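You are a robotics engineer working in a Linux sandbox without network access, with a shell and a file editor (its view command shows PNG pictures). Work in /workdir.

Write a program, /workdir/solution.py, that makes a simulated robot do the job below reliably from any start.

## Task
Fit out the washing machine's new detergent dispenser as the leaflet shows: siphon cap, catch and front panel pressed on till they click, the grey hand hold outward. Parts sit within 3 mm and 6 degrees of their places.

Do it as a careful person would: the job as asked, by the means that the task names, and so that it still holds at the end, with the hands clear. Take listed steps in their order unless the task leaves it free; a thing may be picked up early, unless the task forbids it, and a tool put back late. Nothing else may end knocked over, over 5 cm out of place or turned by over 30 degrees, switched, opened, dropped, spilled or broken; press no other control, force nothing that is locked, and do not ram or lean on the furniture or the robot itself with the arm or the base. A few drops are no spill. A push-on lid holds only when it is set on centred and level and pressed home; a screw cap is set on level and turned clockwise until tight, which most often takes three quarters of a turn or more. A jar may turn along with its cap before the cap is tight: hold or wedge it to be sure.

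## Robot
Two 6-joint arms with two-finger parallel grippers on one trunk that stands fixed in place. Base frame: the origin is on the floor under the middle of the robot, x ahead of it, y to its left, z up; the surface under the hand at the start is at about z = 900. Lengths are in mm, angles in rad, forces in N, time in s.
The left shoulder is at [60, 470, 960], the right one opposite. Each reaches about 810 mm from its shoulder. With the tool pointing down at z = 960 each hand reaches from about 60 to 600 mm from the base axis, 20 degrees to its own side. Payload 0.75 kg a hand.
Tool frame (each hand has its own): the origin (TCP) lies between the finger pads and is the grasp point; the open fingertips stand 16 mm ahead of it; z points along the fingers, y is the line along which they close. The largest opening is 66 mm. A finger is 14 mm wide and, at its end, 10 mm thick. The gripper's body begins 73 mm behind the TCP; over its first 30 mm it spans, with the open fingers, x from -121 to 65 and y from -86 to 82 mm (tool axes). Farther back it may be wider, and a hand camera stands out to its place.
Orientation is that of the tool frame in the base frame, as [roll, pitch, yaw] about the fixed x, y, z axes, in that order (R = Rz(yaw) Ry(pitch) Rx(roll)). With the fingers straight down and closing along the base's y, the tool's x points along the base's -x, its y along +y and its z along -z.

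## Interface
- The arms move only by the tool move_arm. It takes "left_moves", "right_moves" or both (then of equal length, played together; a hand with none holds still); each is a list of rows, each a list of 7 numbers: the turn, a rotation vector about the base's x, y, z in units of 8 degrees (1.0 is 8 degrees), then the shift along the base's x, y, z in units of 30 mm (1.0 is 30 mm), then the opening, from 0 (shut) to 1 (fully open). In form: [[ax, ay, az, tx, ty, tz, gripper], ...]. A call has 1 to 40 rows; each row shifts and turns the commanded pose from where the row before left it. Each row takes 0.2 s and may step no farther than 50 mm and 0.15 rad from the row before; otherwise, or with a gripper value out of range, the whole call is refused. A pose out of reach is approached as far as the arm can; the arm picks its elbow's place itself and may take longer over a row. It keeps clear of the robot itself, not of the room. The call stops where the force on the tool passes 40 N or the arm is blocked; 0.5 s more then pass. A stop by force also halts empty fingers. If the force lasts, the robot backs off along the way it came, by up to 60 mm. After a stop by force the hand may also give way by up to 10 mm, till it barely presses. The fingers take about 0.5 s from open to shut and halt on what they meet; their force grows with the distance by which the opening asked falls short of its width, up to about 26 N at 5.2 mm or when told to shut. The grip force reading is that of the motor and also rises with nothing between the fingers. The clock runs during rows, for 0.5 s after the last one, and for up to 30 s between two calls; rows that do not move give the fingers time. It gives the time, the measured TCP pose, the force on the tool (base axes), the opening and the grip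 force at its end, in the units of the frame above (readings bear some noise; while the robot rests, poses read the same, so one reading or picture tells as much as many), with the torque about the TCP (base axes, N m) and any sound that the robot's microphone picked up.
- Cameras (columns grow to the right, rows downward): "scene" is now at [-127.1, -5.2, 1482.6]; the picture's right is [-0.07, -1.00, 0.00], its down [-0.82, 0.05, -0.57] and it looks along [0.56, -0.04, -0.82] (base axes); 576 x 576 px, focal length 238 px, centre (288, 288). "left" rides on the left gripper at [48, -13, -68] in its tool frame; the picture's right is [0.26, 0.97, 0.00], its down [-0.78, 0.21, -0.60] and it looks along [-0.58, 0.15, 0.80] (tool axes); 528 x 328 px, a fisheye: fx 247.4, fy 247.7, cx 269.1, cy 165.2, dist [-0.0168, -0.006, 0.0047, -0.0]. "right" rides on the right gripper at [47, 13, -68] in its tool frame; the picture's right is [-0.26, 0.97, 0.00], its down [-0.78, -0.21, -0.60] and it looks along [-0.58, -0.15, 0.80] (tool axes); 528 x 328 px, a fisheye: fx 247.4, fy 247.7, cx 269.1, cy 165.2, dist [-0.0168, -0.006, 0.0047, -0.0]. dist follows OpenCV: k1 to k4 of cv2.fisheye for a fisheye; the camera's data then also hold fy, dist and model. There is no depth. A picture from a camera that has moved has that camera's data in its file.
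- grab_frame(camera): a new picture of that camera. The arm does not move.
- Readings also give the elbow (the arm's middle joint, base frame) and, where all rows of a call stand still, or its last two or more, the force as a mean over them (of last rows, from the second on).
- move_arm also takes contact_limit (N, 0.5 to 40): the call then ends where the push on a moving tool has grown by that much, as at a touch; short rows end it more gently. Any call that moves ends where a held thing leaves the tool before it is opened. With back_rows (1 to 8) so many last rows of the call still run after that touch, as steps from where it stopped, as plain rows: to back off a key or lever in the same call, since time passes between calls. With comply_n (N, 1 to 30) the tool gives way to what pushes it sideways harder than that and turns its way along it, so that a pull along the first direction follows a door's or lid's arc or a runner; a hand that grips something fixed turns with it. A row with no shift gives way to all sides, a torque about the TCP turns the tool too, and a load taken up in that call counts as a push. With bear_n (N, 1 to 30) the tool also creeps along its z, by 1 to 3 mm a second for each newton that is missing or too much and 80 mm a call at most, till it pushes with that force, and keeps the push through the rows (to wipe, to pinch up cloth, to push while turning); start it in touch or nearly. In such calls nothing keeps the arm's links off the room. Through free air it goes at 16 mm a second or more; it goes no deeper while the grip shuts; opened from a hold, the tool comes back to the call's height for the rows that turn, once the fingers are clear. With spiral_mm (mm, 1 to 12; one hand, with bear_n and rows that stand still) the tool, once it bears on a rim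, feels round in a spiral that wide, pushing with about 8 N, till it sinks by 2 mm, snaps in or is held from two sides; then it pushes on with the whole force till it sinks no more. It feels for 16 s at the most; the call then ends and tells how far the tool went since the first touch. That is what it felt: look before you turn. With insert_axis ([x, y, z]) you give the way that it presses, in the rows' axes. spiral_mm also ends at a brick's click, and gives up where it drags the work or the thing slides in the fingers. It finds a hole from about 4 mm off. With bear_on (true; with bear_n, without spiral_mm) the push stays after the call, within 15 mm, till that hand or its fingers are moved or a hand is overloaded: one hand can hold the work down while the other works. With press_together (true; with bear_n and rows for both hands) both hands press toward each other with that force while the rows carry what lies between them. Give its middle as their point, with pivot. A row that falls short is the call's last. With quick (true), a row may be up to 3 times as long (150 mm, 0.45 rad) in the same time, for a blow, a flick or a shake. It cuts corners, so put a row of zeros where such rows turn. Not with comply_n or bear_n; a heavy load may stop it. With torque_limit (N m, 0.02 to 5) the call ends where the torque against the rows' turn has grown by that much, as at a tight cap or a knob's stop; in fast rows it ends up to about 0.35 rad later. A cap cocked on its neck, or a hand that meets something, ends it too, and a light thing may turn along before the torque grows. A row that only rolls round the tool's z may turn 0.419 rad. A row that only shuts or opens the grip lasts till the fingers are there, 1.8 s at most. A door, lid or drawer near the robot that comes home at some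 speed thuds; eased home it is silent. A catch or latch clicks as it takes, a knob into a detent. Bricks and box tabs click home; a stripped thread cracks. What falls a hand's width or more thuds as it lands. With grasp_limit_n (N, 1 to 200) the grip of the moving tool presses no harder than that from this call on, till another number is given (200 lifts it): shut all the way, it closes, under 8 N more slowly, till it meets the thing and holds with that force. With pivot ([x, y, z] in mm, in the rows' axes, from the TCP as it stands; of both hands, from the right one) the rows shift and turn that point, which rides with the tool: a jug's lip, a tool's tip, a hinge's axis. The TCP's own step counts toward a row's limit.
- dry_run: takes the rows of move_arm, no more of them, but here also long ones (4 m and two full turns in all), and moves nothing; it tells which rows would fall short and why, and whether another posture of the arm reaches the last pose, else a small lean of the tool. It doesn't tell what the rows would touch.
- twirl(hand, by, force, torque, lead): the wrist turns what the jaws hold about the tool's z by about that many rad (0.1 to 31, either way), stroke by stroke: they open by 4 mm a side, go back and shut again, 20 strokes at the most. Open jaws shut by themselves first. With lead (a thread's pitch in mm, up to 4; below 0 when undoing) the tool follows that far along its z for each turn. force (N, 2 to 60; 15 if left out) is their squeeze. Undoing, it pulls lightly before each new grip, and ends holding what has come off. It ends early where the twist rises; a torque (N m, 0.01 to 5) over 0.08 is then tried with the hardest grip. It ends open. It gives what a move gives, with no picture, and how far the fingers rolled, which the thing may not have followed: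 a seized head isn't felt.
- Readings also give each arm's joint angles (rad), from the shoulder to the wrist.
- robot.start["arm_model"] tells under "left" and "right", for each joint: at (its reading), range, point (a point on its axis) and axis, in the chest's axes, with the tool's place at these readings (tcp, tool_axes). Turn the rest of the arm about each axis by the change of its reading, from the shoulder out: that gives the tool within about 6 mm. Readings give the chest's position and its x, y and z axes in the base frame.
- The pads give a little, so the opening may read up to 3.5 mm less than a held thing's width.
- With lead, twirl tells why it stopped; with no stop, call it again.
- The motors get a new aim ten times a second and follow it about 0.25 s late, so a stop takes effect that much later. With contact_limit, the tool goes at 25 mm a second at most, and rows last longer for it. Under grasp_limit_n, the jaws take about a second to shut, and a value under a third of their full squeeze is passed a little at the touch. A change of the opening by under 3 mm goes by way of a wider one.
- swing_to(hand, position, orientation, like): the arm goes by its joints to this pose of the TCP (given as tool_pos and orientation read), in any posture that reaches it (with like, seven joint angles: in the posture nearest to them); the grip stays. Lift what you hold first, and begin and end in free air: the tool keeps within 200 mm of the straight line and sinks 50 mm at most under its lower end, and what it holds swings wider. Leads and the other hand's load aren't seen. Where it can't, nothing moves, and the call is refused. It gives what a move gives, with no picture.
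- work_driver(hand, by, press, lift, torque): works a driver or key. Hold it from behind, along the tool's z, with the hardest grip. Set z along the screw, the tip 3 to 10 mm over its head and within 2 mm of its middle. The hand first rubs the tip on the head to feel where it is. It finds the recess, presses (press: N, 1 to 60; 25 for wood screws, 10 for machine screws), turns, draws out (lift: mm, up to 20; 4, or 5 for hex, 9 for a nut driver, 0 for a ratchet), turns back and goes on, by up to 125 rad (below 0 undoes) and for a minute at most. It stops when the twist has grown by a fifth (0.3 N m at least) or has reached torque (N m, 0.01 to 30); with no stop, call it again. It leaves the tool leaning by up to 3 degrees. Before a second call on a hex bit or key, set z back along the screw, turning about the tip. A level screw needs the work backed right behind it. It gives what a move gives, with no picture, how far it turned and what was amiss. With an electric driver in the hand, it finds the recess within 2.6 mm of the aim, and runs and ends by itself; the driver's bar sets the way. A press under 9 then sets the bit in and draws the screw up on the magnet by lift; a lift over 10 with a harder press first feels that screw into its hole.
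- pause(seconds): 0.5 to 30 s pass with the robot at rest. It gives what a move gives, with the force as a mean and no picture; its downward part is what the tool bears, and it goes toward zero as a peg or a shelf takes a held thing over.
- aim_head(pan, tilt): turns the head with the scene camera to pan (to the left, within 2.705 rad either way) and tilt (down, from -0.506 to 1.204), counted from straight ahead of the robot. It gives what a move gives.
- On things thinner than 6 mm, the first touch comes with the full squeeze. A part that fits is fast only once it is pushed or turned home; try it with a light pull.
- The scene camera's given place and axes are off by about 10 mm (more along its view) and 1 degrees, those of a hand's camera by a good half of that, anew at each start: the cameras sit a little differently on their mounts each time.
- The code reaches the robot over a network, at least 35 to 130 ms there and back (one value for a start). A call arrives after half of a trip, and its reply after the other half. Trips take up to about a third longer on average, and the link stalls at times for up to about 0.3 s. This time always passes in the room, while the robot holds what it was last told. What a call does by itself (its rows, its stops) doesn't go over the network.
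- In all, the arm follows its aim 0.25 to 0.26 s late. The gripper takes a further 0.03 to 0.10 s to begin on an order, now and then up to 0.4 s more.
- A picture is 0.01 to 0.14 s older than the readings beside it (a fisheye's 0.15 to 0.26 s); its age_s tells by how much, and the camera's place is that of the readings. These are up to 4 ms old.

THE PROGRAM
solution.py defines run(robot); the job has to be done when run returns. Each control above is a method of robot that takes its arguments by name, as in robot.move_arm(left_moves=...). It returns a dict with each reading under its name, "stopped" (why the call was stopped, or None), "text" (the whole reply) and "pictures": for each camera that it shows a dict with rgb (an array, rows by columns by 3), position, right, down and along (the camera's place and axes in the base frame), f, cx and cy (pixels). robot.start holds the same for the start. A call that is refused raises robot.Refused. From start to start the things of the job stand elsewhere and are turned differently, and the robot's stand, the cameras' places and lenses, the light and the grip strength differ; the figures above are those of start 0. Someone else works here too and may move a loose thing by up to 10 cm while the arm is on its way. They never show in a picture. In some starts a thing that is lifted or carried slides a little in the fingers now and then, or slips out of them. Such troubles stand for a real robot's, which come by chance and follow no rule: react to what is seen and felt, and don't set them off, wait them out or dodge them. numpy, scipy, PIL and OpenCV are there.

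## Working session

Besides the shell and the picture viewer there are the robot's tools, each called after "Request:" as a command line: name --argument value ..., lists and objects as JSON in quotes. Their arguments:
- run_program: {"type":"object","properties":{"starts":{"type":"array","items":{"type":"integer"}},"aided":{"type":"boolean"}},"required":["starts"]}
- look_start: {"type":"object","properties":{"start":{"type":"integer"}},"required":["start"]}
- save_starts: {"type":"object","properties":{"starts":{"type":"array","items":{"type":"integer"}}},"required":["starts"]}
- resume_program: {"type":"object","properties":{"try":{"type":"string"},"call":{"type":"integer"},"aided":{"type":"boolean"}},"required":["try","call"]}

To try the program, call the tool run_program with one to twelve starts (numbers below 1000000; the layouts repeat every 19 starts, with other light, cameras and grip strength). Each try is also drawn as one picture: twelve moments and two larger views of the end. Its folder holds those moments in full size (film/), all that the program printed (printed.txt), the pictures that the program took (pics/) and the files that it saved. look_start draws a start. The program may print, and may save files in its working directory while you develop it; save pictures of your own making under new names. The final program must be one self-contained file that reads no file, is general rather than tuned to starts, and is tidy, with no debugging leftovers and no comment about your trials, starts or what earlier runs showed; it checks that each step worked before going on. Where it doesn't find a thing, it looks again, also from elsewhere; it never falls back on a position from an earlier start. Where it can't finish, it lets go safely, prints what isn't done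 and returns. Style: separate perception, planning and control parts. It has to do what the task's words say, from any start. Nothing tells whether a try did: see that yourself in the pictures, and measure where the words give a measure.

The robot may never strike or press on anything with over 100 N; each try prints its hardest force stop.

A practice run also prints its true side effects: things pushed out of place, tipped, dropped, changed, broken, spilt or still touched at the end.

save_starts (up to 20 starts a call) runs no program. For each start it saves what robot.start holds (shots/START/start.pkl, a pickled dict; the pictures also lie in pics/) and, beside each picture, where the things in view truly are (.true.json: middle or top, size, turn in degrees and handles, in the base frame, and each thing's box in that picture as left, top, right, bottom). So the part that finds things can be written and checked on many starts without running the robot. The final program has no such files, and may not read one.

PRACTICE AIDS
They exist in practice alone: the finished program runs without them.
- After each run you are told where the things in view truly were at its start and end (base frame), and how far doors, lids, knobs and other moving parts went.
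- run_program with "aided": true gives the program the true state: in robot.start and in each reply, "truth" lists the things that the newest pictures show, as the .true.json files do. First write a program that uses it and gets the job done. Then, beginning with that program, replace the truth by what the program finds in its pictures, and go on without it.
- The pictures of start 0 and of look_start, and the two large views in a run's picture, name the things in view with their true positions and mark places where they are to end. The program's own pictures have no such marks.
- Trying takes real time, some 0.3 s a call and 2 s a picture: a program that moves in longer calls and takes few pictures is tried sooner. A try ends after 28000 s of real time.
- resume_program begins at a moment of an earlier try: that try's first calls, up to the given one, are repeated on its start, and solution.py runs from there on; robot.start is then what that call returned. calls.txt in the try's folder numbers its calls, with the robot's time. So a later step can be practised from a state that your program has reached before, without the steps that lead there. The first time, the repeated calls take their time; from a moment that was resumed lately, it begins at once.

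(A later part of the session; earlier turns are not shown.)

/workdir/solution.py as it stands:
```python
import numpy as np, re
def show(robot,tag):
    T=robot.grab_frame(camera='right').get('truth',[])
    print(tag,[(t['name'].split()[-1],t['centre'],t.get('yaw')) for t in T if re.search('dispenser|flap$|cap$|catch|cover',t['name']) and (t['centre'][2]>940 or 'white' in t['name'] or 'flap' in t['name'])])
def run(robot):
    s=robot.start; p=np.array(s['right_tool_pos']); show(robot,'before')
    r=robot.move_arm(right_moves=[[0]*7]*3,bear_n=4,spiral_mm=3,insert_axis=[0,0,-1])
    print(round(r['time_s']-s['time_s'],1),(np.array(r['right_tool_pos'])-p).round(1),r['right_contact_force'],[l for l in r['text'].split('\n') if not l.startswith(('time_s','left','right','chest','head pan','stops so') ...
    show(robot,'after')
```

```bash
cd /workdir && ls && wc -l src/*.py && cat dev/build.py
```

```text
dev
old
pics
runs
shots
solution.py
src
start0
view
   255 src/a_geometry.py
   131 src/b_robot.py
    63 src/c_things.py
   254 src/d_pictures.py
   349 src/e_world.py
    65 src/f_counter.py
   148 src/g_motion.py
   307 src/h_task.py
   134 src/i_arms.py
   131 src/j_skills.py
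   194 src/k_hands.py
    90 src/l_job.py
  2121 total
import glob,sys
src=''.join(open(f).read() for f in sorted(glob.glob('/workdir/src/*.py')))
if len(sys.argv)==1: out=src.rstrip()+'\n'
else:
    out=src.replace('def run(robot)','def job(robot)')+'\nimport sys,glob\n'+open('/workdir/dev/tools.py').read()+'\n'+open('/workdir/dev/harness.py').read()
    if sys.argv[1]!='dev': out+=open(sys.argv[1]).read()
open('/workdir/solution.py','w').write(out); compile(out,'s','exec'); print(len(out.split('\n')),'lines')
```

```bash
cd /workdir && cat src/k_hands.py
```

```text
# =============================================================================
# Control: handling
# =============================================================================
# Where to aim beside the seat at each try: a spiral, from its middle outward.
ENTRY_AIMS = [0.55 * np.sqrt(count) * about(Z, 2.4 * count)[:, 0] for count in range(24)]
ENTRY_HOVER, ENTRY_DEPTH = 4.5, 9.0  # over and under the rim of a part's guides
PRESSES = (7, 11, 15, 20, 25)
LIGHT_PUSH = 2.5
SAFE_HEIGHT = COUNTER + 110


class Hands:
    """Takes things, and draws them along, sets them down or fits them."""

    def __init__(self, world, arms, eyes):
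        self.world, self.arms, self.eyes = world, arms, eyes
        self.way_back = {}  # for each hand, the move that undoes its last pick

    def carry_out(self, move):
        hand, kind = move.hand, move.kind
        self.eyes.park(OTHER[hand])
        with self.clear_on_setback(move):
            if self.world.held_by(hand) is not kind:
                self.take(move)
                if kind is not DISPENSER:
                    self.way_back[hand] = Move(kind, hand, move.grip, self.world.place(kind))
                    self.arms.rise(hand, HOVER)
                    self.eyes.confirm(hand, kind)
            (self.drag if kind is DISPENSER else self.fit if move.fits else self.set_down)(move)

    def press_again(self, move):
        self.eyes.park(OTHER[move.hand])
        with self.clear_on_setback(move):
            self.take(move)
            self.press_home(move)
            self.let_go(move)

    def put_back(self, hand):
        """Set down what a hand still holds where it came from."""
        if self.world.held_by(hand) in PARTS:
            self.set_down(self.way_back[hand])

    @contextlib.contextmanager
    def clear_on_setback(self, move):
        try:
            yield
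        except Setback:
            self.get_clear(move)
            raise

    def get_clear(self, move):
        """After a setback, raise the hand. It keeps hold of a part, unless that is in its guides."""
        world, arms, hand, kind = self.world, self.arms, move.hand, move.kind
        if arms.has_lost(hand):
            world.forget(kind)
        if world.held_by(hand) is None:
            arms.open_to(hand, max(kind.width + RELEASE, world.opening[hand]))
        elif kind is DISPENSER or move.fits and self._has_entered(move):
            self.let_go(move)
        tool = world.tool(hand)
        rise = SAFE_HEIGHT - tool[2, 3]
        if rise > 0:
            arms.travel(hand, np.array([overhead(hand, tool, height)
                                        for height in (0, min(HOVER, rise), rise)]), pace=15.0)

    def take(self, move):
        """Come down on a thing, looking at it on the way, and shut the fingers on it."""
        world, arms, hand, kind = self.world, self.arms, move.hand, move.kind
        planned = tool = world.place(kind) @ move.grip
        for rise in (75, HOVER):
            self.eyes.go(hand, overhead(hand, tool, rise))
            arms.open_to(hand, kind.width + (RELEASE if world.things[kind].parent else SLACK))
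            self.eyes.confirm(hand, kind)
            tool = world.place(kind) @ move.grip
            if length(step_between(planned, tool) * (1, 1, 1, 100, 100, 100)) > 35:
                raise Setback(f"the {kind} has been moved")
        arms.settle(hand, shifted(tool, 20 * Z), sideways=2.0, height=4.0)
        if not arms.settle(hand, tool, sideways=1.4, height=1.6):
            raise Setback(f"the hand did not get to the {kind}")
        self.eyes.confirm(hand, kind)
        arms.open_to(hand, 0)
        say('closed', world.opening[hand], arms.reply[f'{hand}_gripper_force'])
        if abs(world.opening[hand] + 0.7 - kind.width) > min(3, kind.width / 2):
            world.things[kind].seen = 0
            raise Setback(f"the fingers did not close on the {kind}")
        world.attach(kind, hand, move.grip)

    def let_go(self, move):
        """Open the fingers, still pushing lightly so that they lift nothing, and rise."""
        hand, arms = move.hand, self.arms
        arms.push(hand, LIGHT_PUSH if move.fits else 0)
        arms.open_to(hand, move.kind.width + RELEASE)
        self.world.detach(move.kind, move.goal if move.fits else None)
        arms.rise(hand, HOVER)

    def drag(self, move):
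        world, hand = self.world, move.hand
        way = slide(world.place(DISPENSER), move.goal)
        tools = shifted(way @ inverse(world.local(DISPENSER)), -1.5 * Z)
        self.arms.move(hand, tools[1:], pace=12.0, free=False)
        self.let_go(move)
        self.eyes.confirm(hand, DISPENSER)

    def set_down(self, move):
        world, hand, kind = self.world, move.hand, move.kind
        self.eyes.go(hand, overhead(hand, move.goal @ inverse(world.local(kind)), HOVER), pace=25.0)
        self.eyes.confirm(hand, kind)
        tool = move.goal @ inverse(world.local(kind))
        self.arms.settle(hand, shifted(tool, 8 * Z), sideways=3.0, height=2.5)
        self.arms.nod(hand, COUNTER - 4 - world.place(kind)[2, 3])
        self.let_go(move)
        self.eyes.confirm(hand, kind)

    # ---- Fitting
    def _over_seat(self, move, rise):
        """The tool's pose with the held part so far over its seat."""
        return (self.world.place(DISPENSER) @ shifted(move.goal, rise * Z)
                @ inverse(self.world.local(move.kind)))

    def _off_seat(self, move):
        """How far the part is from its seat: sideways, in height and by what angle."""
        world = self.world
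        step = step_between(world.place(DISPENSER) @ move.goal, world.place(move.kind))
        return length(step[:2]), step[2], length(step[3:5] if move.kind is CAP else step[3:])

    def _has_entered(self, move):
        aside, over, _ = self._off_seat(move)
        return aside < 10 and over < move.kind.entry - 0.65 * ENTRY_DEPTH

    def tell(self, move, what):
        world = self.world
        e = step_between(move.goal, inverse(world.place(DISPENSER)) @ world.place(move.kind)) * K6
        say(what, e, 'F', np.array(self.arms.reply[f'{move.hand}_contact_force']), world.opening[move.hand])

    def fit(self, move):
        hand, kind = move.hand, move.kind
        self.arms.latched = False
        self.eyes.go(hand, overhead(hand, self._over_seat(move, kind.entry), 35), pace=25.0)
        self.eyes.confirm(hand, kind, DISPENSER)
        if strain(hand, self._over_seat(move, 0), kind.entry + 14) == np.inf:
            raise Setback(f"the {kind} can't reach its seat as it is held")
        self.arms.settle(hand, self._over_seat(move, kind.entry + 14), sideways=3.0, height=3.0)
        if not any(self.enter(move, aim) for aim in ENTRY_AIMS):
            raise Setback(f"the {kind} does not go in")
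        self.press_home(move)
        self.let_go(move)

    def enter(self, move, aim):
        """Bring the part just over its guides and lower it into them. If it stops on their
        rim, lift it off again and give False."""
        world, arms, hand, kind = self.world, self.arms, move.hand, move.kind
        for looks in range(5):
            self.eyes.confirm(hand, kind, DISPENSER)
            level = shifted(self._over_seat(move, kind.entry - 2), aim)
            hover = tool_at(hand, joints_for(hand, level) + nod_step(hand, level, ENTRY_HOVER + 2))
            foot = world.local(kind)[:3, 3]
            if np.less(arms.miss(hand, hover, foot), (1.0 + 0.1 * looks, 2.5, DEG)).all():
                break
            arms.settle(hand, hover, sideways=0.8, height=2.0, point=foot)
        self.tell(move, 'aligned')
        arms.nod(hand, kind.entry - ENTRY_DEPTH - self._off_seat(move)[1])
        self.tell(move, f'IN {kind}' if self._has_entered(move) else f'JAM {kind}')
        world.loosen(DISPENSER, TOUCHED_DOUBT)
        if self._has_entered(move):
            return True
        arms.nod(hand, kind.entry + ENTRY_HOVER - self._off_seat(move)[1])
        return False

    def press_home(self, move):
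        """Slide the part down its guides, and push harder and harder till it is home."""
        world, arms, hand, kind = self.world, self.arms, move.hand, move.kind
        aside = (world.place(kind) - world.place(DISPENSER) @ move.goal)[:3, 3] * (1, 1, 0)
        arms.move(hand, [shifted(self._over_seat(move, -2), aside)], pace=4.0, free=False)
        self.tell(move, 'down')
        for force in PRESSES if kind.clicks else PRESSES[:2]:
            home = arms.latched if kind.clicks else self._off_seat(move)[1] < 1.5
            if home or not arms.push(hand, force):
                break
            self.tell(move, f'push {force}')

    def sits_right(self, move):
        """Whether the part that was let go is seen in its seat, and has clicked if it must."""
        world, kind = self.world, move.kind
        seen = self.eyes.sees_in_dispenser(move.hand, kind)
        self.tell(move, f'SEATED {move.kind} {seen} {self.arms.latched}')
        if kind.clicks and self.arms.latched:
            return True
        if not seen:
            world.forget(kind)
            raise Setback(f"the {kind} is not in its seat")
        aside, over, angle = self._off_seat(move)
        return not kind.clicks and aside < 3 and over < 3 and angle < 5 * DEG
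```

```bash
cd /workdir && cat src/i_arms.py
```

```text
# =============================================================================
# Control: the arms
# =============================================================================
FRICTION = np.array([2.6, 17.5, 6.3, 2.1, 3.1, 3.7]) * 1e-3  # how far each joint trails its command
DEAD_BAND = np.array([1, 4, 2.5, 2, 2, 5]) * 1e-3  # a joint that is off by less is left alone
STIFFNESS = np.array([60, 135, 230, 20, 45, 10]) * 1e3  # N mm for each rad
MOST_SAG = 0.05
ROW_SHIFT, ROW_TURN, MOST_ROWS = 30.0, 8 * DEG, 40


class Setback(Exception):
    """A step did not go as planned; the job goes on from a fresh look."""


class Arms:
    """Moves the soft arms, commanding each joint ahead by what its friction will hold back."""

    def __init__(self, robot, world):
        self.robot, self.world = robot, world
        self.command = dict(world.reading)
        self.sag = {hand: np.zeros(6) for hand in HANDS}
        self.grip = {hand: min(1.0, world.opening[hand] / FULLY_OPEN) for hand in HANDS}
        self.latched = False  # the last that was heard of a part was its click, not a pop

    def joints(self, hand):
        return joints_for(hand, self.world.reading[hand])

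    def has_lost(self, hand):
        """Whether the fingers have shut further than the thing that they held allows."""
        kind = self.world.held_by(hand)
        return kind is not None and self.grip[hand] == 0 and self.world.opening[hand] < kind.width / 2

    def _call(self, hand, steps):
        rows = [[*map(float, np.r_[step[3:] / ROW_TURN, step[:3] / ROW_SHIFT]), self.grip[hand]]
                for step in steps]
        reply = self.reply = self.robot.move_arm(**{f"{hand}_moves": rows})
        self.world.feel(reply)
        for sound in re.findall(r"snap|click|pop", "".join(re.findall(r"heard:.*", reply["text"]))):
            self.latched = sound != "pop"
        went = not reply["stopped"] and "out of reach" not in reply["text"]
        self.command[hand] = (functools.reduce(nudged, steps, self.command[hand]) if went
                              else tool_at(hand, self.joints(hand) + self.sag[hand]))
        if self.has_lost(hand):
            raise Setback(f"the {self.world.held_by(hand)} has slipped out")
        return went

    def drive(self, hand, aims, pace):
        """Command these joint angles in turn, at so many mm a row; False if it was stopped."""
        start, steps = joints_for(hand, self.command[hand]), []
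        for aim in aims:
            tools = tool_at(hand, np.linspace(start, aim, 9))
            longest = np.max([(length(step[:3]) / pace, length(step[3:]) / min(0.13, pace / 150))
                              for step in map(step_between, tools, tools[1:])])
            tools = tool_at(hand, np.linspace(start, aim, 2 + int(8 * longest)))
            steps += map(step_between, tools, tools[1:])
            start = aim
        steps.append(np.zeros(6))
        return all(self._call(hand, steps[first:first + MOST_ROWS])
                   for first in range(0, len(steps), MOST_ROWS))

    def follow(self, hand, way, pace=35.0, free=True):
        """Go through joint angles, given as the arm reads them. In free air, what the arm
        then misses is put down to its sag."""
        start = now = self.joints(hand)
        if room_in(np.array(way)).min() < min(room_in(start), 0) - 0.15:
            raise Setback(f"the {hand} hand can't reach there")
        sag, aims = self.sag[hand], []
        lead = np.clip(joints_for(hand, self.command[hand]) - now - sag, -FRICTION, FRICTION)
        for joints in way:
            goes = np.abs(joints - now) > DEAD_BAND
            lead = np.where(goes, FRICTION * np.sign(joints - now), lead)
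            now = np.where(goes, joints, now)
            aims.append(now + lead + sag)
        if not self.drive(hand, aims, pace):
            raise Setback(f"the {hand} hand was stopped")
        if free:
            missed = (now - self.joints(hand)) * (now != start)
            share = 0.3 + 0.7 * ramp(np.abs(missed), 0.005, 0.015)
            self.sag[hand] = np.clip(sag + share * missed, -MOST_SAG, MOST_SAG)

    def travel(self, hand, way, pace=35.0):
        """Go along a planned way of true joint angles."""
        self.follow(hand, way[1:] - self.world.belief["joints", hand], pace)

    def move(self, hand, tools, pace=15.0, free=True):
        """Bring the tool truly through these poses, on straight lines."""
        start, way = self.world.tool(hand), []
        for tool in tools:
            way += list(between(start, tool, 2 + int(length(tool[:3, 3] - start[:3, 3]) / 20))[1:])
            start = tool
        self.follow(hand, [joints_for(hand, self.world.reading_for(hand, tool)) for tool in way],
                    pace, free)

    def rise(self, hand, height):
        self.move(hand, [shifted(self.world.tool(hand), height * Z)], pace=8.0)

    def miss(self, hand, goal, point=PAD):
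        """How far a point that rides with the tool is from its goal, sideways and in height,
        and by what angle the tool is off."""
        tool = self.world.tool(hand)
        shift = apply(tool, point) - apply(goal, point)
        return length(shift[:2]), abs(shift[2]), length(step_between(goal, tool)[3:])

    def settle(self, hand, goal, sideways, height, point=PAD, tries=8):
        """Move to a pose and correct till the tool rests there; False if it stays well off."""
        for _ in range(tries):
            if np.less(self.miss(hand, goal, point), (sideways, height, DEG)).all():
                return True
            self.move(hand, [goal], pace=10.0)
        return np.less(self.miss(hand, goal, point), (sideways + 2.5, height + 2, 2 * DEG)).all()

    def nod(self, hand, rise):
        """Raise or lower the tool by the shoulder alone. Friction holds the other joints
        still, so it strays less than in any other move, and it meets things softly."""
        step = nod_step(hand, self.world.tool(hand), rise)
        aim = self.joints(hand) + self.sag[hand] + step + FRICTION * np.sign(step)
        if not self.drive(hand, [aim], pace=6.0):
            raise Setback(f"the {hand} hand was stopped")

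    def push(self, hand, force):
        """Command each joint so far beyond where it is that the tool pushes down with this
        force; False if it was stopped."""
        joints = self.joints(hand)
        bend = -force * jacobian(hand, joints)[2] / STIFFNESS
        lead = bend + FRICTION * np.tanh(bend / FRICTION)
        return self.drive(hand, [joints + self.sag[hand] + lead], pace=8.0)

    def open_to(self, hand, opening):
        grip = float(np.clip(opening / FULLY_OPEN, 0, 1))
        if grip != self.grip[hand]:
            self.grip[hand] = grip
            self._call(hand, [np.zeros(6)] * 3)
```

```bash
cd /workdir && cat src/l_job.py src/j_skills.py
```

```text
# =============================================================================
# Control: the job
# =============================================================================
MOST_STEPS, MOST_PRESSES = 50, 3


class Job:
    """Fits the parts in the leaflet's order, choosing each step from what was last seen."""

    def __init__(self, robot):
        self.world = World(robot.start)
        self.arms = Arms(robot, self.world)
        self.eyes = Eyes(robot, self.world, self.arms)
        self.hands = Hands(self.world, self.arms, self.eyes)
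        self.planner, self.move, self.presses = None, None, 0
        self.to_fit, self.unsure = list(PARTS), []

    def work(self):
        self.eyes.draw_back()
        for _ in range(MOST_STEPS):
            try:
                if not (self.to_fit and self.step()):
                    return
            except Setback as setback:
                say('SETBACK', setback)
                print(f"Setback: {setback}.")

    def step(self):
        """Take one step toward fitting the next part; False if there is none to take."""
        if not self.eyes.find_all():
            print("Not found: " + listed(self.world.lost))
            return False
        if self.world.things[self.to_fit[0]].parent is DISPENSER:
            self.check()
            return True
        self.planner = self.planner or Planner(self.world, self.eyes.counter.edge)
        move = self.planner.next_move(self.eyes.counter, self.to_fit)
        if self.eyes.wary and (move is None or not self.planner.can_take(self.to_fit[0])):
            self.eyes.wary = False
            return True
        if move is None:
            print(f"There is no way to bring the {self.to_fit[0]} to its seat.")
            return False
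        say('MOVE', move.kind, move.hand, 'fits' if move.fits else '', move.goal[:2, 3], round(yaw_of(move.goal) / DEG), 'lean', round(np.arccos(-move.grip[2, 2]) / DEG))
        self.move, self.presses = move, 1
        self.planner.drags += move.kind is DISPENSER
        try:
            self.hands.carry_out(move)
        except Setback:
            self.planner.avoid(move)
            raise
        return True

    def check(self):
        """Go on to the next part if this one is home, or else press it again."""
        self.eyes.wary = True
        if self.hands.sits_right(self.move):
            self.to_fit.pop(0)
        elif self.presses < MOST_PRESSES:
            self.presses += 1
            self.hands.press_again(self.move)
        else:
            self.unsure.append(self.to_fit.pop(0))

    def finish(self):
        """Leave the hands empty and clear, and say how far the job got."""
        for action, hand in itertools.product((self.hands.put_back, self.eyes.park), HANDS):
            try:
                action(hand)
            except (Setback, self.arms.robot.Refused) as trouble:
                print(f"While finishing: {trouble}.")
        if self.unsure:
            print("Put in, but perhaps not home: " + listed(self.unsure))
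        if self.to_fit:
            print("Not fitted: " + listed(self.to_fit))
        if not self.unsure and not self.to_fit:
            print("All parts are fitted.")


def listed(kinds):
    return ", ".join(kind.name for kind in kinds) + "."


def run(robot):
    job = Job(robot)
    try:
        job.work()
    except (Setback, robot.Refused) as trouble:
        print(f"Stopped: {trouble}.")
    job.finish()
# =============================================================================
# Control: looking
# =============================================================================
class Eyes:
    """Takes the pictures, and moves arms and head for them."""

    def __init__(self, robot, world, arms):
        self.robot, self.world, self.arms = robot, world, arms
        self.overview, self.counter, self.wary = None, None, True

    def picture(self, camera):
        return self.world.develop(camera, self.robot.grab_frame(camera=camera)["pictures"][camera])

    def obstacles(self, hand, **options):
        return Obstacles(self.world, self.counter, hand, **options)

    def go(self, hand, joints, pace=35.0):
        """Travel to true joint angles by a clear way."""
        way = find_way(self.obstacles(hand), joints_for(hand, self.world.tool(hand)), joints)
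        if way is None:
            raise Setback(f"the {hand} hand found no clear way")
        self.arms.travel(hand, way, pace)

    def park(self, hand):
        goal = parked(hand, self.arms.joints(hand))
        if length(goal - self.arms.joints(hand)) > 0.15:
            self.go(hand, goal)

    def draw_back(self):
        """Draw both arms straight back from where they start, and face the counter."""
        for hand in HANDS:
            self.world.develop(hand, self.robot.start["pictures"][hand])
        for hand in HANDS:
            joints = self.arms.joints(hand)
            self.arms.follow(hand, [drawn_in(hand, joints), parked(hand, joints)])
        self.world.feel(self.robot.aim_head(pan=0.0, tilt=0.85))

    def look_over(self):
        """Look for what is missing with the head's camera, and map the counter."""
        if self.counter is not None:
            for hand in HANDS:
                self.park(hand)
        world, self.overview = self.world, self.picture("scene")
        for kind in KINDS:
            if kind in world.lost:
                world.find(self.overview, kind)
        self.map_counter()

    def map_counter(self):
        self.counter = Counter(self.world, self.overview, self.wary)

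    def look(self, hand):
        """Take a picture with a hand and update every loose thing that it shows."""
        world, picture = self.world, self.picture(hand)
        for kind in KINDS:
            if kind in world.lost:
                world.find(picture, kind)
            elif world.things[kind].parent is None and world.in_sight(picture, kind) > 0.5:
                world.locate(picture, kind)

    def confirm(self, hand, *kinds):
        """Look closely at things that should be about where they are believed to be."""
        world, picture = self.world, self.picture(hand)
        for kind in kinds:
            if not world.track(picture, kind):
                world.things[kind].seen = 0
                raise Setback(f"the {kind} is not where it was")

    def sees_in_dispenser(self, hand, kind):
        """Whether a part is about in its seat, as seen from here or else from further off."""
        world = self.world
        for rises in (None, (55, 70), (35, 50)):
            if rises:
                hand = self.face(apply(world.place(kind), kind.shape.balls[:, :3]), (170, 220), rises)
            if hand:
                picture, spot = self.picture(hand), world.locate if rises else world.track
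                if spot(picture, DISPENSER) and world.track(picture, kind):
                    return True
        return False

    def face(self, points, distances, rises, margin=40):
        """Turn the nearer hand's camera on these points and give that hand, if it can get there."""
        hand = min(HANDS, key=lambda hand: length(points.mean(0) - SHOULDER[hand]))
        way = find_view(self.world, self.obstacles(hand), points, distances, rises, margin)
        if way is None:
            self.park(OTHER[hand])
            way = find_view(self.world, self.obstacles(hand), points, distances, rises, margin)
        if way is None:
            return None
        self.arms.travel(hand, way)
        return hand

    def view(self, *aim, **options):
        hand = self.face(*aim, **options)
        if hand:
            self.look(hand)

    def survey(self):
        """Look closely at every thing that was not yet seen so where it now stands."""
        world = self.world
        rough = {kind: world.place(kind) for kind, thing in world.things.items()
                 if kind in KINDS and kind not in world.lost and not (thing.seen or thing.parent)}
        for kind in rough:
            for rises in ((55, 65), (40, 75), (30, 45)):
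                if not world.things[kind].seen:
                    self.view(apply(world.place(kind), kind.shape.balls[:, :3]), (200, 240, 280), rises)
            if not world.things[kind].seen:
                world.forget(kind)
        if rough and not self.overview.used:
            world.adjust_scene(self.overview, rough)
        self.overview.used = True
        self.map_counter()

    def sweep(self, y):
        """Look from high up at a strip of the counter."""
        xs = self.counter.edge + np.array([60, 260])
        self.view(np.array([(x, y + aside, COUNTER) for x in xs for aside in (-80, 80)]),
                  (300, 350), (55, 70), margin=70)

    def find_all(self):
        """See to it that the place of every thing is known; False if one can't be found."""
        searches = [self.look_over] * 2 + [functools.partial(self.sweep, y) for y in range(250, -800, -200)]
        for search in searches:
            if self.overview is not None:
                self.survey()
            if not self.world.lost:
                return True
            search()
        return False
```

```bash
cd /workdir && cat dev/harness.py && diff <(tail -60 solution.py) <(tail -60 old/dev_020.py) | head -80; ls dev; ls runs | tail -20
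```

```text
# ---- dev harness
import pickle,time,traceback,json
np.set_printoptions(suppress=True,precision=1,linewidth=190)
class Recorder:
    def __init__(s,robot):
        s.robot=robot; s.Refused=robot.Refused; s.start=robot.start; s.log=[('start',{},s.slim(robot.start))]; s.truth={t['name']:t for t in robot.start.get('truth',[])}; s.last=robot.start; s.n=0; s.fresh=[]
    def slim(s,r):
        r=dict(r)
        if 'pictures' in r: r['pictures']={c:{**p,'rgb':cv2.imencode('.png',p['rgb'],[cv2.IMWRITE_PNG_COMPRESSION,1])[1]} for c,p in r['pictures'].items()}
        return r
    def note(s,name,r):
        if name=='grab_frame': s.fresh=r.get('truth',[]); s.moved(); s.truth.update({t['name']:t for t in s.fresh})
        else:
            s.last=r; extra=[l for l in r['text'].split('\n') if not l.startswith(('time_s','left_','right_','chest','head pan','stops so far','left joints allow','right joints allow'))]
            if extra or r['stopped']: say('!!',r['stopped'],extra)
    def moved(s):
        for t in s.fresh:
            o=s.truth.get(t['name'])
            if o and 'centre' in t and not (WORLD and any(TN[k] in t['name'] and (th.parent is not None or k in TOUCHED) for k,th in WORLD[0].things.items())):
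                d=np.array(t['centre'])-o['centre']; dy=wrapped((t.get('yaw',0)-o.get('yaw',0))*DEG)/DEG
                if length(d)>5 or abs(dy)>8 and 'siphon' not in t['name']: say('!! TRUTH',t['name'],'moved',d,round(dy),'to',np.array(t['centre']))
        for k in list(TOUCHED):
            if tr_of(s.fresh,k): TOUCHED.discard(k)
    def __getattr__(s,name):
        def call(**k):
            r=getattr(s.robot,name)(**k); s.log.append((name,k,s.slim(r))); s.n+=1; s.note(name,r)
            return r
        return call
WORLD=[]; TOUCHED=set(); REC=None; OUT=None; EVENTS=[]; PICS=None
def say(*a):
    text=' '.join(' '.join(str(x).split()) for x in a).replace('[ ','[')
    if DEPTH[0]==0 and not text.startswith('!!'): EVENTS.append((REC.n,'say',[text],{}))
    print(f"[{REC.n} t={REC.last['time_s']:.0f}]",text,file=OUT,flush=True)
DEPTH=[0]
def _enc(a):
    if isinstance(a,Kind): return ('K',a.name)
    if isinstance(a,Picture): return ('P',a.name,a.n)
    if isinstance(a,dict) and ('rgb' in a or 'time_s' in a): return ('R',)
    if isinstance(a,dict): return ('D',[(_enc(k),v) for k,v in a.items()])
    return ('V',a)
def _hook():
    track0=World.track
    def track(self,picture,kind,*a,**k):
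        m0=World._match; got=[]; A0=self.things[kind].anchor
        def m(self,*a,**k): r=m0(self,*a,**k); got.append(r); return r
        World._match=m
        try: ok=track0(self,picture,kind,*a,**k)
        finally: World._match=m0
        g,pr,sl,ma=got[-1] if got else (inverse(self.camera(picture.name))@self.tool(self.things[kind].parent)@A0,0,0,self.last)
        e=tr_err(self,REC.fresh,kind) if REC.fresh else None
        if e is not None and kind is not DISPENSER and self.things[kind].parent is not None and tr_of(REC.fresh,DISPENSER) and length((self.place(kind)-self.place(DISPENSER))[:2,3])<150: e=f'{e} rel {e-tr_err(self,REC.fresh,DISPENSER)}'
        say(f'see {picture.name[0]} {kind.name[:5]} {"ok" if ok else "NO"} q={ma.quality:.2f} s={ma.surprise:.0f} n={ma.count} d={length(ma.place[:3,3]):.0f}',*([] if e is None else ['err',e]),*(['step',step_between(g,ma.place)*K6] if ma.surprise>8 or self.things[kind].anchor is not A0 else []))
        if PICS is not None: PICS(self,picture,kind,ma)
        return ok
    World.track=track
    def wrap(name):
        f=getattr(World,name)
        def g(self,*a,**k):
            if DEPTH[0]==0: EVENTS.append((REC.n,name,[_enc(x) for x in a],k))
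            DEPTH[0]+=1
            try: r=f(self,*a,**k)
            finally: DEPTH[0]-=1
            if name=='develop': r.n=REC.n
            if name=='__init__': WORLD.append(self)
            if name=='detach': TOUCHED.add(a[0])
            return r
        setattr(World,name,g)
    for name in ('__init__','feel','develop','track','locate','find','put','attach','detach','loosen','adjust_scene','seat','forget','find_fallen','recheck'):
        if hasattr(World,name): wrap(name)
def run(robot):
    global REC,OUT
    OUT=open('log.txt','w'); REC=Recorder(robot); _hook(); t=time.process_time()
    try: job(REC)
    except Exception: print(''.join(traceback.format_exc().split('\n')[-8:])[-500:]); traceback.print_exc(file=OUT)
    print('cpu',round(time.process_time()-t))
    pickle.dump(REC.log,open('log.pkl','wb')); pickle.dump(EVENTS,open('events.pkl','wb'))
1,4c1,53
< import numpy as np, re
< def show(robot,tag):
<     T=robot.grab_frame(camera='right').get('truth',[])
<     print(tag,[(t['name'].split()[-1],t['centre'],t.get('yaw')) for t in T if re.search('dispenser|flap$|cap$|catch|cover',t['name']) and (t['centre'][2]>940 or 'white' in t['name'] or 'flap' in t['name'])])
---
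>         for t in s.fresh:
>             o=s.truth.get(t['name'])
>             if o and 'centre' in t and not (WORLD and any(TN[k] in t['name'] and (th.parent is not None or k in TOUCHED) for k,th in WORLD[0].things.items())):
>                 d=np.array(t['centre'])-o['centre']; dy=wrapped((t.get('yaw',0)-o.get('yaw',0))*DEG)/DEG
>                 if length(d)>5 or abs(dy)>8 and 'siphon' not in t['name']: say('!! TRUTH',t['name'],'moved',d,round(dy),'to',np.array(t['centre']))
>         for k in list(TOUCHED):
>             if tr_of(s.fresh,k): TOUCHED.discard(k)
>     def __getattr__(s,name):
>         def call(**k):
>             r=getattr(s.robot,name)(**k); s.log.append((name,k,s.slim(r))); s.n+=1; s.note(name,r)
>             return r
>         return call
> WORLD=[]; TOUCHED=set(); REC=None; OUT=None; EVENTS=[]; PICS=None
> def say(*a):
>     text=' '.join(' '.join(str(x).split()) for x in a).replace('[ ','[')
>     if DEPTH[0]==0 and not text.startswith('!!'): EVENTS.append((REC.n,'say',[text],{}))
>     print(f"[{REC.n} t={REC.last['time_s']:.0f}]",text,file=OUT,flush=True)
> DEPTH=[0]
> def _enc(a):
>     if isinstance(a,Kind): return ('K',a.name)
>     if isinstance(a,Picture): return ('P',a.name,a.n)
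>     if isinstance(a,dict) and ('rgb' in a or 'time_s' in a): return ('R',)
>     if isinstance(a,dict): return ('D',[(_enc(k),v) for k,v in a.items()])
>     return ('V',a)
> def _hook():
>     track0=World.track
>     def track(self,picture,kind,*a,**k):
>         m0=World._match; got=[]; A0=self.things[kind].anchor
>         def m(self,*a,**k): r=m0(self,*a,**k); got.append(r); return r
>         World._match=m
>         try: ok=track0(self,picture,kind,*a,**k)
>         finally: World._match=m0
>         g,pr,sl,ma=got[-1] if got else (inverse(self.camera(picture.name))@self.tool(self.things[kind].parent)@A0,0,0,self.last)
>         e=tr_err(self,REC.fresh,kind) if REC.fresh else None
>         if e is not None and kind is not DISPENSER and self.things[kind].parent is not None and tr_of(REC.fresh,DISPENSER) and length((self.place(kind)-self.place(DISPENSER))[:2,3])<150: e=f'{e} rel {e-tr_err(self,REC.fresh,DISPENSER)}'
>         say(f'see {picture.name[0]} {kind.name[:5]} {"ok" if ok else "NO"} q={ma.quality:.2f} s={ma.surprise:.0f} n={ma.count} d={length(ma.place[:3,3]):.0f}',*([] if e is None else ['err',e]),*(['step',step_between(g,ma.place)*K6] if ma.surprise>8 or self.things[kind].anchor is not A0 else []))
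>         if PICS is not None: PICS(self,picture,kind,ma)
>         return ok
>     World.track=track
>     def wrap(name):
>         f=getattr(World,name)
>         def g(self,*a,**k):
>             if DEPTH[0]==0: EVENTS.append((REC.n,name,[_enc(x) for x in a],k))
>             DEPTH[0]+=1
>             try: r=f(self,*a,**k)
>             finally: DEPTH[0]-=1
>             if name=='develop': r.n=REC.n
>             if name=='__init__': WORLD.append(self)
>             if name=='detach': TOUCHED.add(a[0])
>             return r
>         setattr(World,name,g)
>     for name in ('__init__','feel','develop','track','locate','find','put','attach','detach','loosen','adjust_scene','seat','forget','find_fallen','recheck'):
>         if hasattr(World,name): wrap(name)
6,9c55,60
<     s=robot.start; p=np.array(s['right_tool_pos']); show(robot,'before')
<     r=robot.move_arm(right_moves=[[0]*7]*3,bear_n=4,spiral_mm=3,insert_axis=[0,0,-1])
<     print(round(r['time_s']-s['time_s'],1),(np.array(r['right_tool_pos'])-p).round(1),r['right_contact_force'],[l for l in r['text'].split('\n') if not l.startswith(('time_s','left','right','chest','head pan','stops so'))])
<     show(robot,'after')
---
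>     global REC,OUT
>     OUT=open('log.txt','w'); REC=Recorder(robot); _hook(); t=time.process_time()
>     try: job(REC)
>     except Exception: print(''.join(traceback.format_exc().split('\n')[-8:])[-500:]); traceback.print_exc(file=OUT)
>     print('cpu',round(time.process_time()-t))
>     pickle.dump(REC.log,open('log.pkl','wb')); pickle.dump(EVENTS,open('events.pkl','wb'))
_all.py
ba.py
ba2.py
bench.sh
build.py
c1.py
core.py
counters
crop.py
d1.py
d2.py
d3.py
d4.py
dfit.pkl
disp_ba2.pkl
disp_views.pkl
f1.py
f2.py
f3.py
g1.py
g10.py
g11.py
g12.py
g13.py
g14.py
g2.py
g3.py
g4.py
g5.py
g6.py
g7.py
g8.py
g9.py
geo0.py
harness.py
jam.py
job1.py
job1r.py
job2r.py
job3.py
job4.py
job5.py
job6.py
job7.py
job8.py
job9.py
k1.py
k2.py
m1.py
m2.py
m3.py
m4.py
m5.py
m6.py
maps.py
mkc.py
mkc2.py
p1.py
p2.py
p3.py
par.sh
parts.py
poses.pkl
rel.py
replay.py
runs1.txt
s1.py
scenes
scn.py
sheet.py
st.py
summ.py
sv.py
t1.py
t2.py
tab.py
tools.py
v1.py
vis0.py
xlib.py
xparts.py
z1.py
017_start0
018_start0
018_start22
019_start38
019_start39
019_start40
019_start41
019_start42
019_start43
020_start44
020_start45
020_start46
020_start47
020_start48
020_start49
020_start50
020_start51
020_start52
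020_start53
021_start45
```

```bash
cd /workdir && cat src/e_world.py
```

```text
# =============================================================================
# Perception: what is where
# =============================================================================
JOINT_ERROR = np.diag((np.array([1.2, 1.0, 1.0, 2.0, 1.5, 2.0]) * DEG) ** 2)
PLAY = spread(1.3, 0.45 * DEG)  # what the joints' errors leave unexplained, anew in each posture
VIEW_NOISE = spread(0.25, 0.15 * DEG)
WORK_AREA = ((230, 700), (-900, 420))
HELD_DOUBT = spread((0.7, 0.7, 1.0), 1.2 * DEG)  # at the pads, in the tool's axes
SLID_DOUBT = spread((3, 0.7, 5), np.array([1.2, 10, 1.2]) * DEG)
SEATED_DOUBT = spread(2, 3 * DEG)
PUSHED_DOUBT = spread((2.5, 2.5, 0), (0, 0, 1.5 * DEG))
TOUCHED_DOUBT = PUSHED_DOUBT / 8


def found_doubt(kind):
    """The doubt in the place of a thing that was just found or set down on the counter."""
    aside = 5 + kind.shape.radius / 12
    return spread((aside, aside, 0.4), np.array([0.4, 0.4, 8]) * DEG)


class Belief:
    """A joint Gaussian over small corrections, in named blocks of six numbers."""

    def __init__(self, names):
        self.block = {name: np.arange(6 * i, 6 * i + 6) for i, name in enumerate(names)}
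        self.mean = np.zeros(6 * len(names))
        self.covariance = np.zeros((len(self.mean), len(self.mean)))

    def __getitem__(self, name):
        return self.mean[self.block[name]]

    def set(self, name, step):
        self.mean[self.block[name]] = step

    def fade(self, name, covariance, keep=0.0):
        """Keep only a share of what is known of a block and add new doubt."""
        block = self.block[name]
        self.mean[block] *= keep
        self.covariance[block] *= keep
        self.covariance[:, block] *= keep
        self.covariance[np.ix_(block, block)] += covariance

    def predict(self, function, names):
        """The pose that a function of these blocks gives, its covariance and its slopes."""
        value, slopes = function(), np.zeros((6, len(self.mean)))
        for index in np.concatenate([self.block[name] for name in names]):
            self.mean[index] += 1e-5
            slopes[:, index] = step_between(value, function()) / 1e-5
            self.mean[index] -= 1e-5
        return value, slopes @ self.covariance @ slopes.T + VIEW_NOISE, slopes

    def learn(self, guess, prior, slopes, match):
        """Go by a match. After a poor one, which may be wrong, part of the doubt stays."""
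        gain = self.covariance @ slopes.T @ np.linalg.inv(prior)
        trust = ramp(match.quality, 0.3, SURE_FIT)
        self.mean += gain @ step_between(guess, match.place)
        self.covariance -= trust * gain @ (prior - match.covariance) @ gain.T


@dataclass
class Thing:
    parent: object  # None for the counter, a hand's name, or the dispenser
    anchor: np.ndarray  # its pose in the parent's frame, before the belief's correction
    seen: int = 0  # close looks that agreed since it was last moved


class World:
    """The true poses of hands, cameras and things, learnt from readings and pictures."""

    def __init__(self, start):
        self.belief = Belief([(what, hand) for what in ("joints", "play", "mount") for hand in HANDS]
                             + ["scene", STAND, *KINDS])
        self.things, self.reading, self.opening, self.mount = {}, {}, {}, {}
        self.lost = set(KINDS)  # what has to be searched for
        self.wood = {camera: [] for camera in (*HANDS, "scene")}
        self.finger_looks = dict.fromkeys(HANDS, 0)
        self.scene = None
        self.feel(start)
        for hand in HANDS:
            camera = Picture(hand, start["pictures"][hand]).read_pose
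            self.mount[hand] = inverse(self.reading[hand]) @ camera
            self.belief.fade(("joints", hand), JOINT_ERROR)
            self.belief.fade(("play", hand), PLAY)
            self.belief.fade(("mount", hand),
                             turned_spread(spread((5, 5, 10), 0.5 * DEG), self.mount[hand]))

    # ---- Poses
    def true_tool(self, hand, reading):
        joints = joints_for(hand, reading)
        return nudged(tool_at(hand, joints + self.belief["joints", hand]), self.belief["play", hand])

    def reading_for(self, hand, tool):
        """What the arm reads when its tool truly has this pose."""
        joints = joints_for(hand, nudged(tool, -self.belief["play", hand]))
        return tool_at(hand, joints - self.belief["joints", hand])

    def tool(self, hand):
        return self.true_tool(hand, self.reading[hand])

    def camera(self, name):
        if name == "scene":
            return nudged(self.scene, self.belief["scene"])
        return self.tool(name) @ nudged(self.mount[name], self.belief["mount", name])

    def local(self, kind):
        """A thing's pose in its parent's frame."""
        return nudged(self.things[kind].anchor, self.belief[kind])

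    def place(self, kind):
        parent = self.things[kind].parent
        if parent is None:
            return self.local(kind)
        return (self.tool(parent) if parent in HANDS else self.place(parent)) @ self.local(kind)

    def _blocks(self, item):
        """The blocks of the belief that the pose of a camera or a thing depends on."""
        if item in HANDS:
            return [("joints", item), ("play", item), ("mount", item)]
        if item in self.things:
            return [item] + self._blocks(self.things[item].parent)
        return [] if item is None else [item]

    # ---- Events
    def feel(self, reply):
        """Take in the readings of a reply."""
        for hand in HANDS:
            rotation = Rotation.from_euler("xyz", reply[f"{hand}_orientation"]).as_matrix()
            self._read(hand, pose(reply[f"{hand}_tool_pos"], rotation))
            self.opening[hand] = reply[f"{hand}_opening"]

    def _read(self, hand, reading):
        if hand in self.reading:
            step = step_between(self.reading[hand], reading)
            keep = np.exp(-(length(step[:3]) + 200 * length(step[3:])) / 120)
            self.belief.fade(("play", hand), (1 - keep ** 2) * PLAY, keep)
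            self.belief.fade(("joints", hand), (1 - keep) * 0.002 * JOINT_ERROR, 1.0)
        self.reading[hand] = reading

    def put(self, kind, parent, anchor, doubt):
        """Start afresh with a thing; the doubt is given in the parent's axes."""
        self.things[kind] = Thing(parent, anchor)
        self.belief.fade(kind, doubt)

    def loosen(self, kind, doubt):
        self.belief.fade(kind, doubt, keep=1.0)

    def attach(self, kind, hand, grip):
        """The fingers have shut on a thing: it lies square between the pads."""
        planned = inverse(grip)
        strayed = step_between(planned, inverse(self.tool(hand)) @ self.place(kind))
        self.put(kind, hand, nudged(planned, strayed * (1, 0, 1, 0, 1, 0)), HELD_DOUBT)

    def detach(self, kind, seat=None):
        """A thing was let go, on the counter or at a seat in the dispenser's frame."""
        if seat is None:
            place = self.place(kind)
            self.put(kind, None, on_counter(*place[:2, 3], yaw_of(place)), found_doubt(kind))
        else:
            self.put(kind, DISPENSER, seat, SEATED_DOUBT)
            self.loosen(DISPENSER, PUSHED_DOUBT)

    def forget(self, kind):
        """A thing is not where it was. It is kept in mind only for what sits in it."""
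        self.lost.add(kind)
        if self.held_by(kind) is None:
            del self.things[kind]

    def held_by(self, holder):
        return next((kind for kind, thing in self.things.items() if thing.parent == holder), None)

    # ---- Looking
    def develop(self, camera, data):
        """Make a picture ready for use."""
        picture = Picture(camera, data)
        if camera != "scene":
            self._read(camera, picture.read_pose @ inverse(self.mount[camera]))
        elif self.scene is None or length(step_between(self.scene, picture.read_pose)[3:]) > 0.01:
            self.scene = picture.read_pose
            self.belief.fade("scene", turned_spread(spread((8, 8, 15), DEG), self.scene))
        picture.balance(self._wood_tint(picture))
        if camera != "scene" and self.finger_looks[camera] < 3 and self.opening[camera] > 60:
            self._see_fingers(picture)
        return picture

    def _wood_tint(self, picture):
        """The wood is the warmest common tint among all that this camera saw of the counter."""
        spots = on_counter(*np.meshgrid(np.arange(380, 700, 12), np.arange(-800, 400, 12)), 0)
        spots = apply(inverse(self.camera(picture.name)), spots[..., :3, 3].reshape(-1, 3))
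        pixels = picture.project(spots)
        pixels = pixels[picture.shows(pixels) & (picture.read(picture.shade, pixels) > 0.5)]
        self.wood[picture.name].append(picture.read(picture.tint, pixels))
        tints = np.concatenate(self.wood[picture.name])
        tints = tints[np.abs(tints[:, 1]) < 0.2]
        if len(tints) < 50:
            return -WHITE_TINT
        return np.median(tints[tints[:, 0] < np.percentile(tints[:, 0], 15) + 0.08], axis=0)

    def _see_fingers(self, picture):
        """Learn how the camera sits on its hand from the outline of the fingers."""
        hand = picture.name
        guess, prior, slopes = self.belief.predict(
            lambda: inverse(nudged(self.mount[hand], self.belief["mount", hand])), [("mount", hand)])
        edges = finger_edges(self.opening[hand])
        match = match_shape(picture, lambda _: edges, "dark", guess, prior)
        if match.quality > 0.65:
            self.belief.learn(guess, prior, slopes, match)
            self.finger_looks[hand] += 1

    def hidden(self, camera, eye, points, but, tool=None):
        """Which points the hands and all things but one hide from a camera at eye.
        With tool, the camera's own hand is taken to stand there."""
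        hidden = np.zeros(len(points), bool)
        for hand in HANDS:
            own = hand == camera
            to_tool = inverse(tool if own and tool is not None else self.tool(hand))
            holds = but in self.things and self.things[but].parent == hand
            hidden |= hand_hides(apply(to_tool, points), apply(to_tool, eye), self.opening[hand],
                                 0.6 if own else 1.0 if holds else 4.0, body=not own)
        for kind in self.things.keys() - {but}:
            ends = apply(inverse(self.place(kind)), np.vstack([eye, points]))
            hidden |= kind.shape.crosses(ends[1:], ends[0] + 0 * points, 0.5)
        return hidden

    def _edges(self, picture, kind, place):
        """The edges that a picture should show of a thing at a place before its camera."""
        camera = self.camera(picture.name)
        edges = kind.shape.edges_from(inverse(place)[:3, 3])
        points = apply(place, edges.point)
        apart = kind.shape.spacing * picture.focal[0] / length(points)
        stations = np.floor(np.cumsum(np.minimum(apart / 2.5, 1)))
        keep = (np.diff(stations, prepend=-1) > 0) & picture.shows(picture.project(points), -20)
        edges, points = edges[keep], apply(camera, points[keep])
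        return edges[~self.hidden(picture.name, camera[:3, 3], points, kind)]

    def _fit(self, picture, kind, guess, prior):
        return match_shape(picture, functools.partial(self._edges, picture, kind), kind.colour,
                           guess, prior)

    def _match(self, picture, kind):
        """Fit a thing near where it is believed to be; also gives what learn needs."""
        blocks = dict.fromkeys(self._blocks(picture.name) + self._blocks(kind))
        guess, prior, slopes = self.belief.predict(
            lambda: inverse(self.camera(picture.name)) @ self.place(kind), blocks)
        return guess, prior, slopes, self._fit(picture, kind, guess, prior)

    def follow_held(self, picture, kind):
        """See how a part lies in the fingers now; False if it isn't there. Each look starts
        from how it was gripped or last slid, as the same view again tells nothing new."""
        thing = self.things[kind]
        from_tool = inverse(self.camera(picture.name)) @ self.tool(thing.parent)

        def fit(doubt):
            prior = turned_spread(levered_spread(doubt, thing.anchor[:3, 3] - PAD), from_tool)
            return self._fit(picture, kind, from_tool @ thing.anchor, prior)

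        match = fit(HELD_DOUBT)
        if match.merit < 0.8 or match.surprise > 5:
            slid = fit(SLID_DOUBT)
            if slid.merit > max(match.merit + 0.04, GOOD_FIT):
                match, thing.anchor = slid, inverse(from_tool) @ slid.place
        self.belief.set(kind, step_between(thing.anchor, inverse(from_tool) @ match.place))
        self.last=match
        return match.merit > 0.7 * GOOD_FIT

    def _hand_hold(self, picture, match):
        camera = self.camera(picture.name)
        return hand_hold_agrees(picture, match.place, lambda points: self.hidden(
            picture.name, camera[:3, 3], apply(camera, points), PANEL))

    def in_sight(self, picture, kind):
        """The share of a thing that a picture should show from close by."""
        camera = self.camera(picture.name)
        points = apply(self.place(kind), kind.shape.point[::len(kind.shape.point) // 40])
        seen = apply(inverse(camera), points)
        shown = picture.shows(picture.project(seen)) & (length(seen) < 250 + 2 * kind.shape.radius)
        return (shown & ~self.hidden(picture.name, camera[:3, 3], points, kind)).mean()

    def track(self, picture, kind):
        """Correct the belief by a thing, if it is about where it is believed to be."""
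        thing = self.things[kind]
        if thing.parent in HANDS and kind is not DISPENSER:
            return self.follow_held(picture, kind)
        *prediction, match = self._match(picture, kind)
        found = match.merit > GOOD_FIT and match.count >= 15 and match.surprise < 28
        if kind is PANEL and self._hand_hold(picture, match) < -0.45:
            found = False
        if found:
            self.belief.learn(*prediction, match)
            thing.seen += picture.name != "scene"
        return found

    def locate(self, picture, kind):
        """Track a thing, or search round its place if that fails or it was not yet seen closely."""
        thing = self.things[kind]
        if thing.parent is not None:
            return self.track(picture, kind)
        place = self.place(kind)
        if thing.seen and self.track(picture, kind):
            return True
        x, y = place[:2, 3]
        return self.find(picture, kind, ((x - 140, x + 140), (y - 140, y + 140)))

    def find(self, picture, kind, area=WORK_AREA):
        """Search an area of the counter for a thing, wherever it was believed to be."""
        from_base = inverse(self.camera(picture.name))
        ignored = picture.share["dark"] > 0.5
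        for other in self.things.keys() - {kind, STAND}:
            if other.colour == kind.colour:
                ignored |= picture.cover(apply(from_base @ self.place(other), other.shape.outline), 2)
        top, best = 0, self._snapshot()
        before = self.place(kind) if kind in self.things else np.zeros((4, 4))
        places = likely_places(picture, from_base, kind, pose(kind.rest * Z), area, ignored)
        for place, flip in itertools.product(places, (0,) if 180 in kind.turns else (0, np.pi)):
            self.put(kind, None, place @ pose(rotation=about(Z, flip)), found_doubt(kind))
            self._stand_under(kind)
            match = self._match(picture, kind)[-1]
            rating = match.merit + picture.filling(
                apply(match.place, kind.shape.outline), kind.colour, ignored)
            if kind is PANEL:
                rating += 0.3 * self._hand_hold(picture, match)
            rating += 0.08 * self.place(kind)[:3, 0] @ before[:3, 0] * (180 not in kind.turns)
            if rating > top and match.merit > (0.2 if picture.name == "scene" else GOOD_FIT):
                top, best = rating, self._snapshot()
        self.things, self.belief.mean, self.belief.covariance = best
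        if top:
            self.lost.discard(kind)
            self.track(picture, kind)
            self._stand_under(kind)
        return top > 0

    def adjust_scene(self, picture, rough):
        """Learn how the head's camera sits from things that it showed at rough places, now
        that they have been seen closely. One that seems to have been moved is left out."""
        shifts = {kind: (self.place(kind) - place)[:3, 3] for kind, place in rough.items()
                  if kind in KINDS and kind in self.things and self.things[kind].seen}
        for kind, shift in shifts.items():
            if length(shift - np.median(list(shifts.values()), axis=0)) < 30:
                self.track(picture, kind)

    def _snapshot(self):
        return dict(self.things), self.belief.mean.copy(), self.belief.covariance.copy()

    def _stand_under(self, kind):
        """A flap that is upright on the counter is in its stand."""
        if kind is FLAP:
            place = self.place(FLAP)
            self.put(STAND, None, on_counter(*place[:2, 3], yaw_of(place)), found_doubt(STAND))
```

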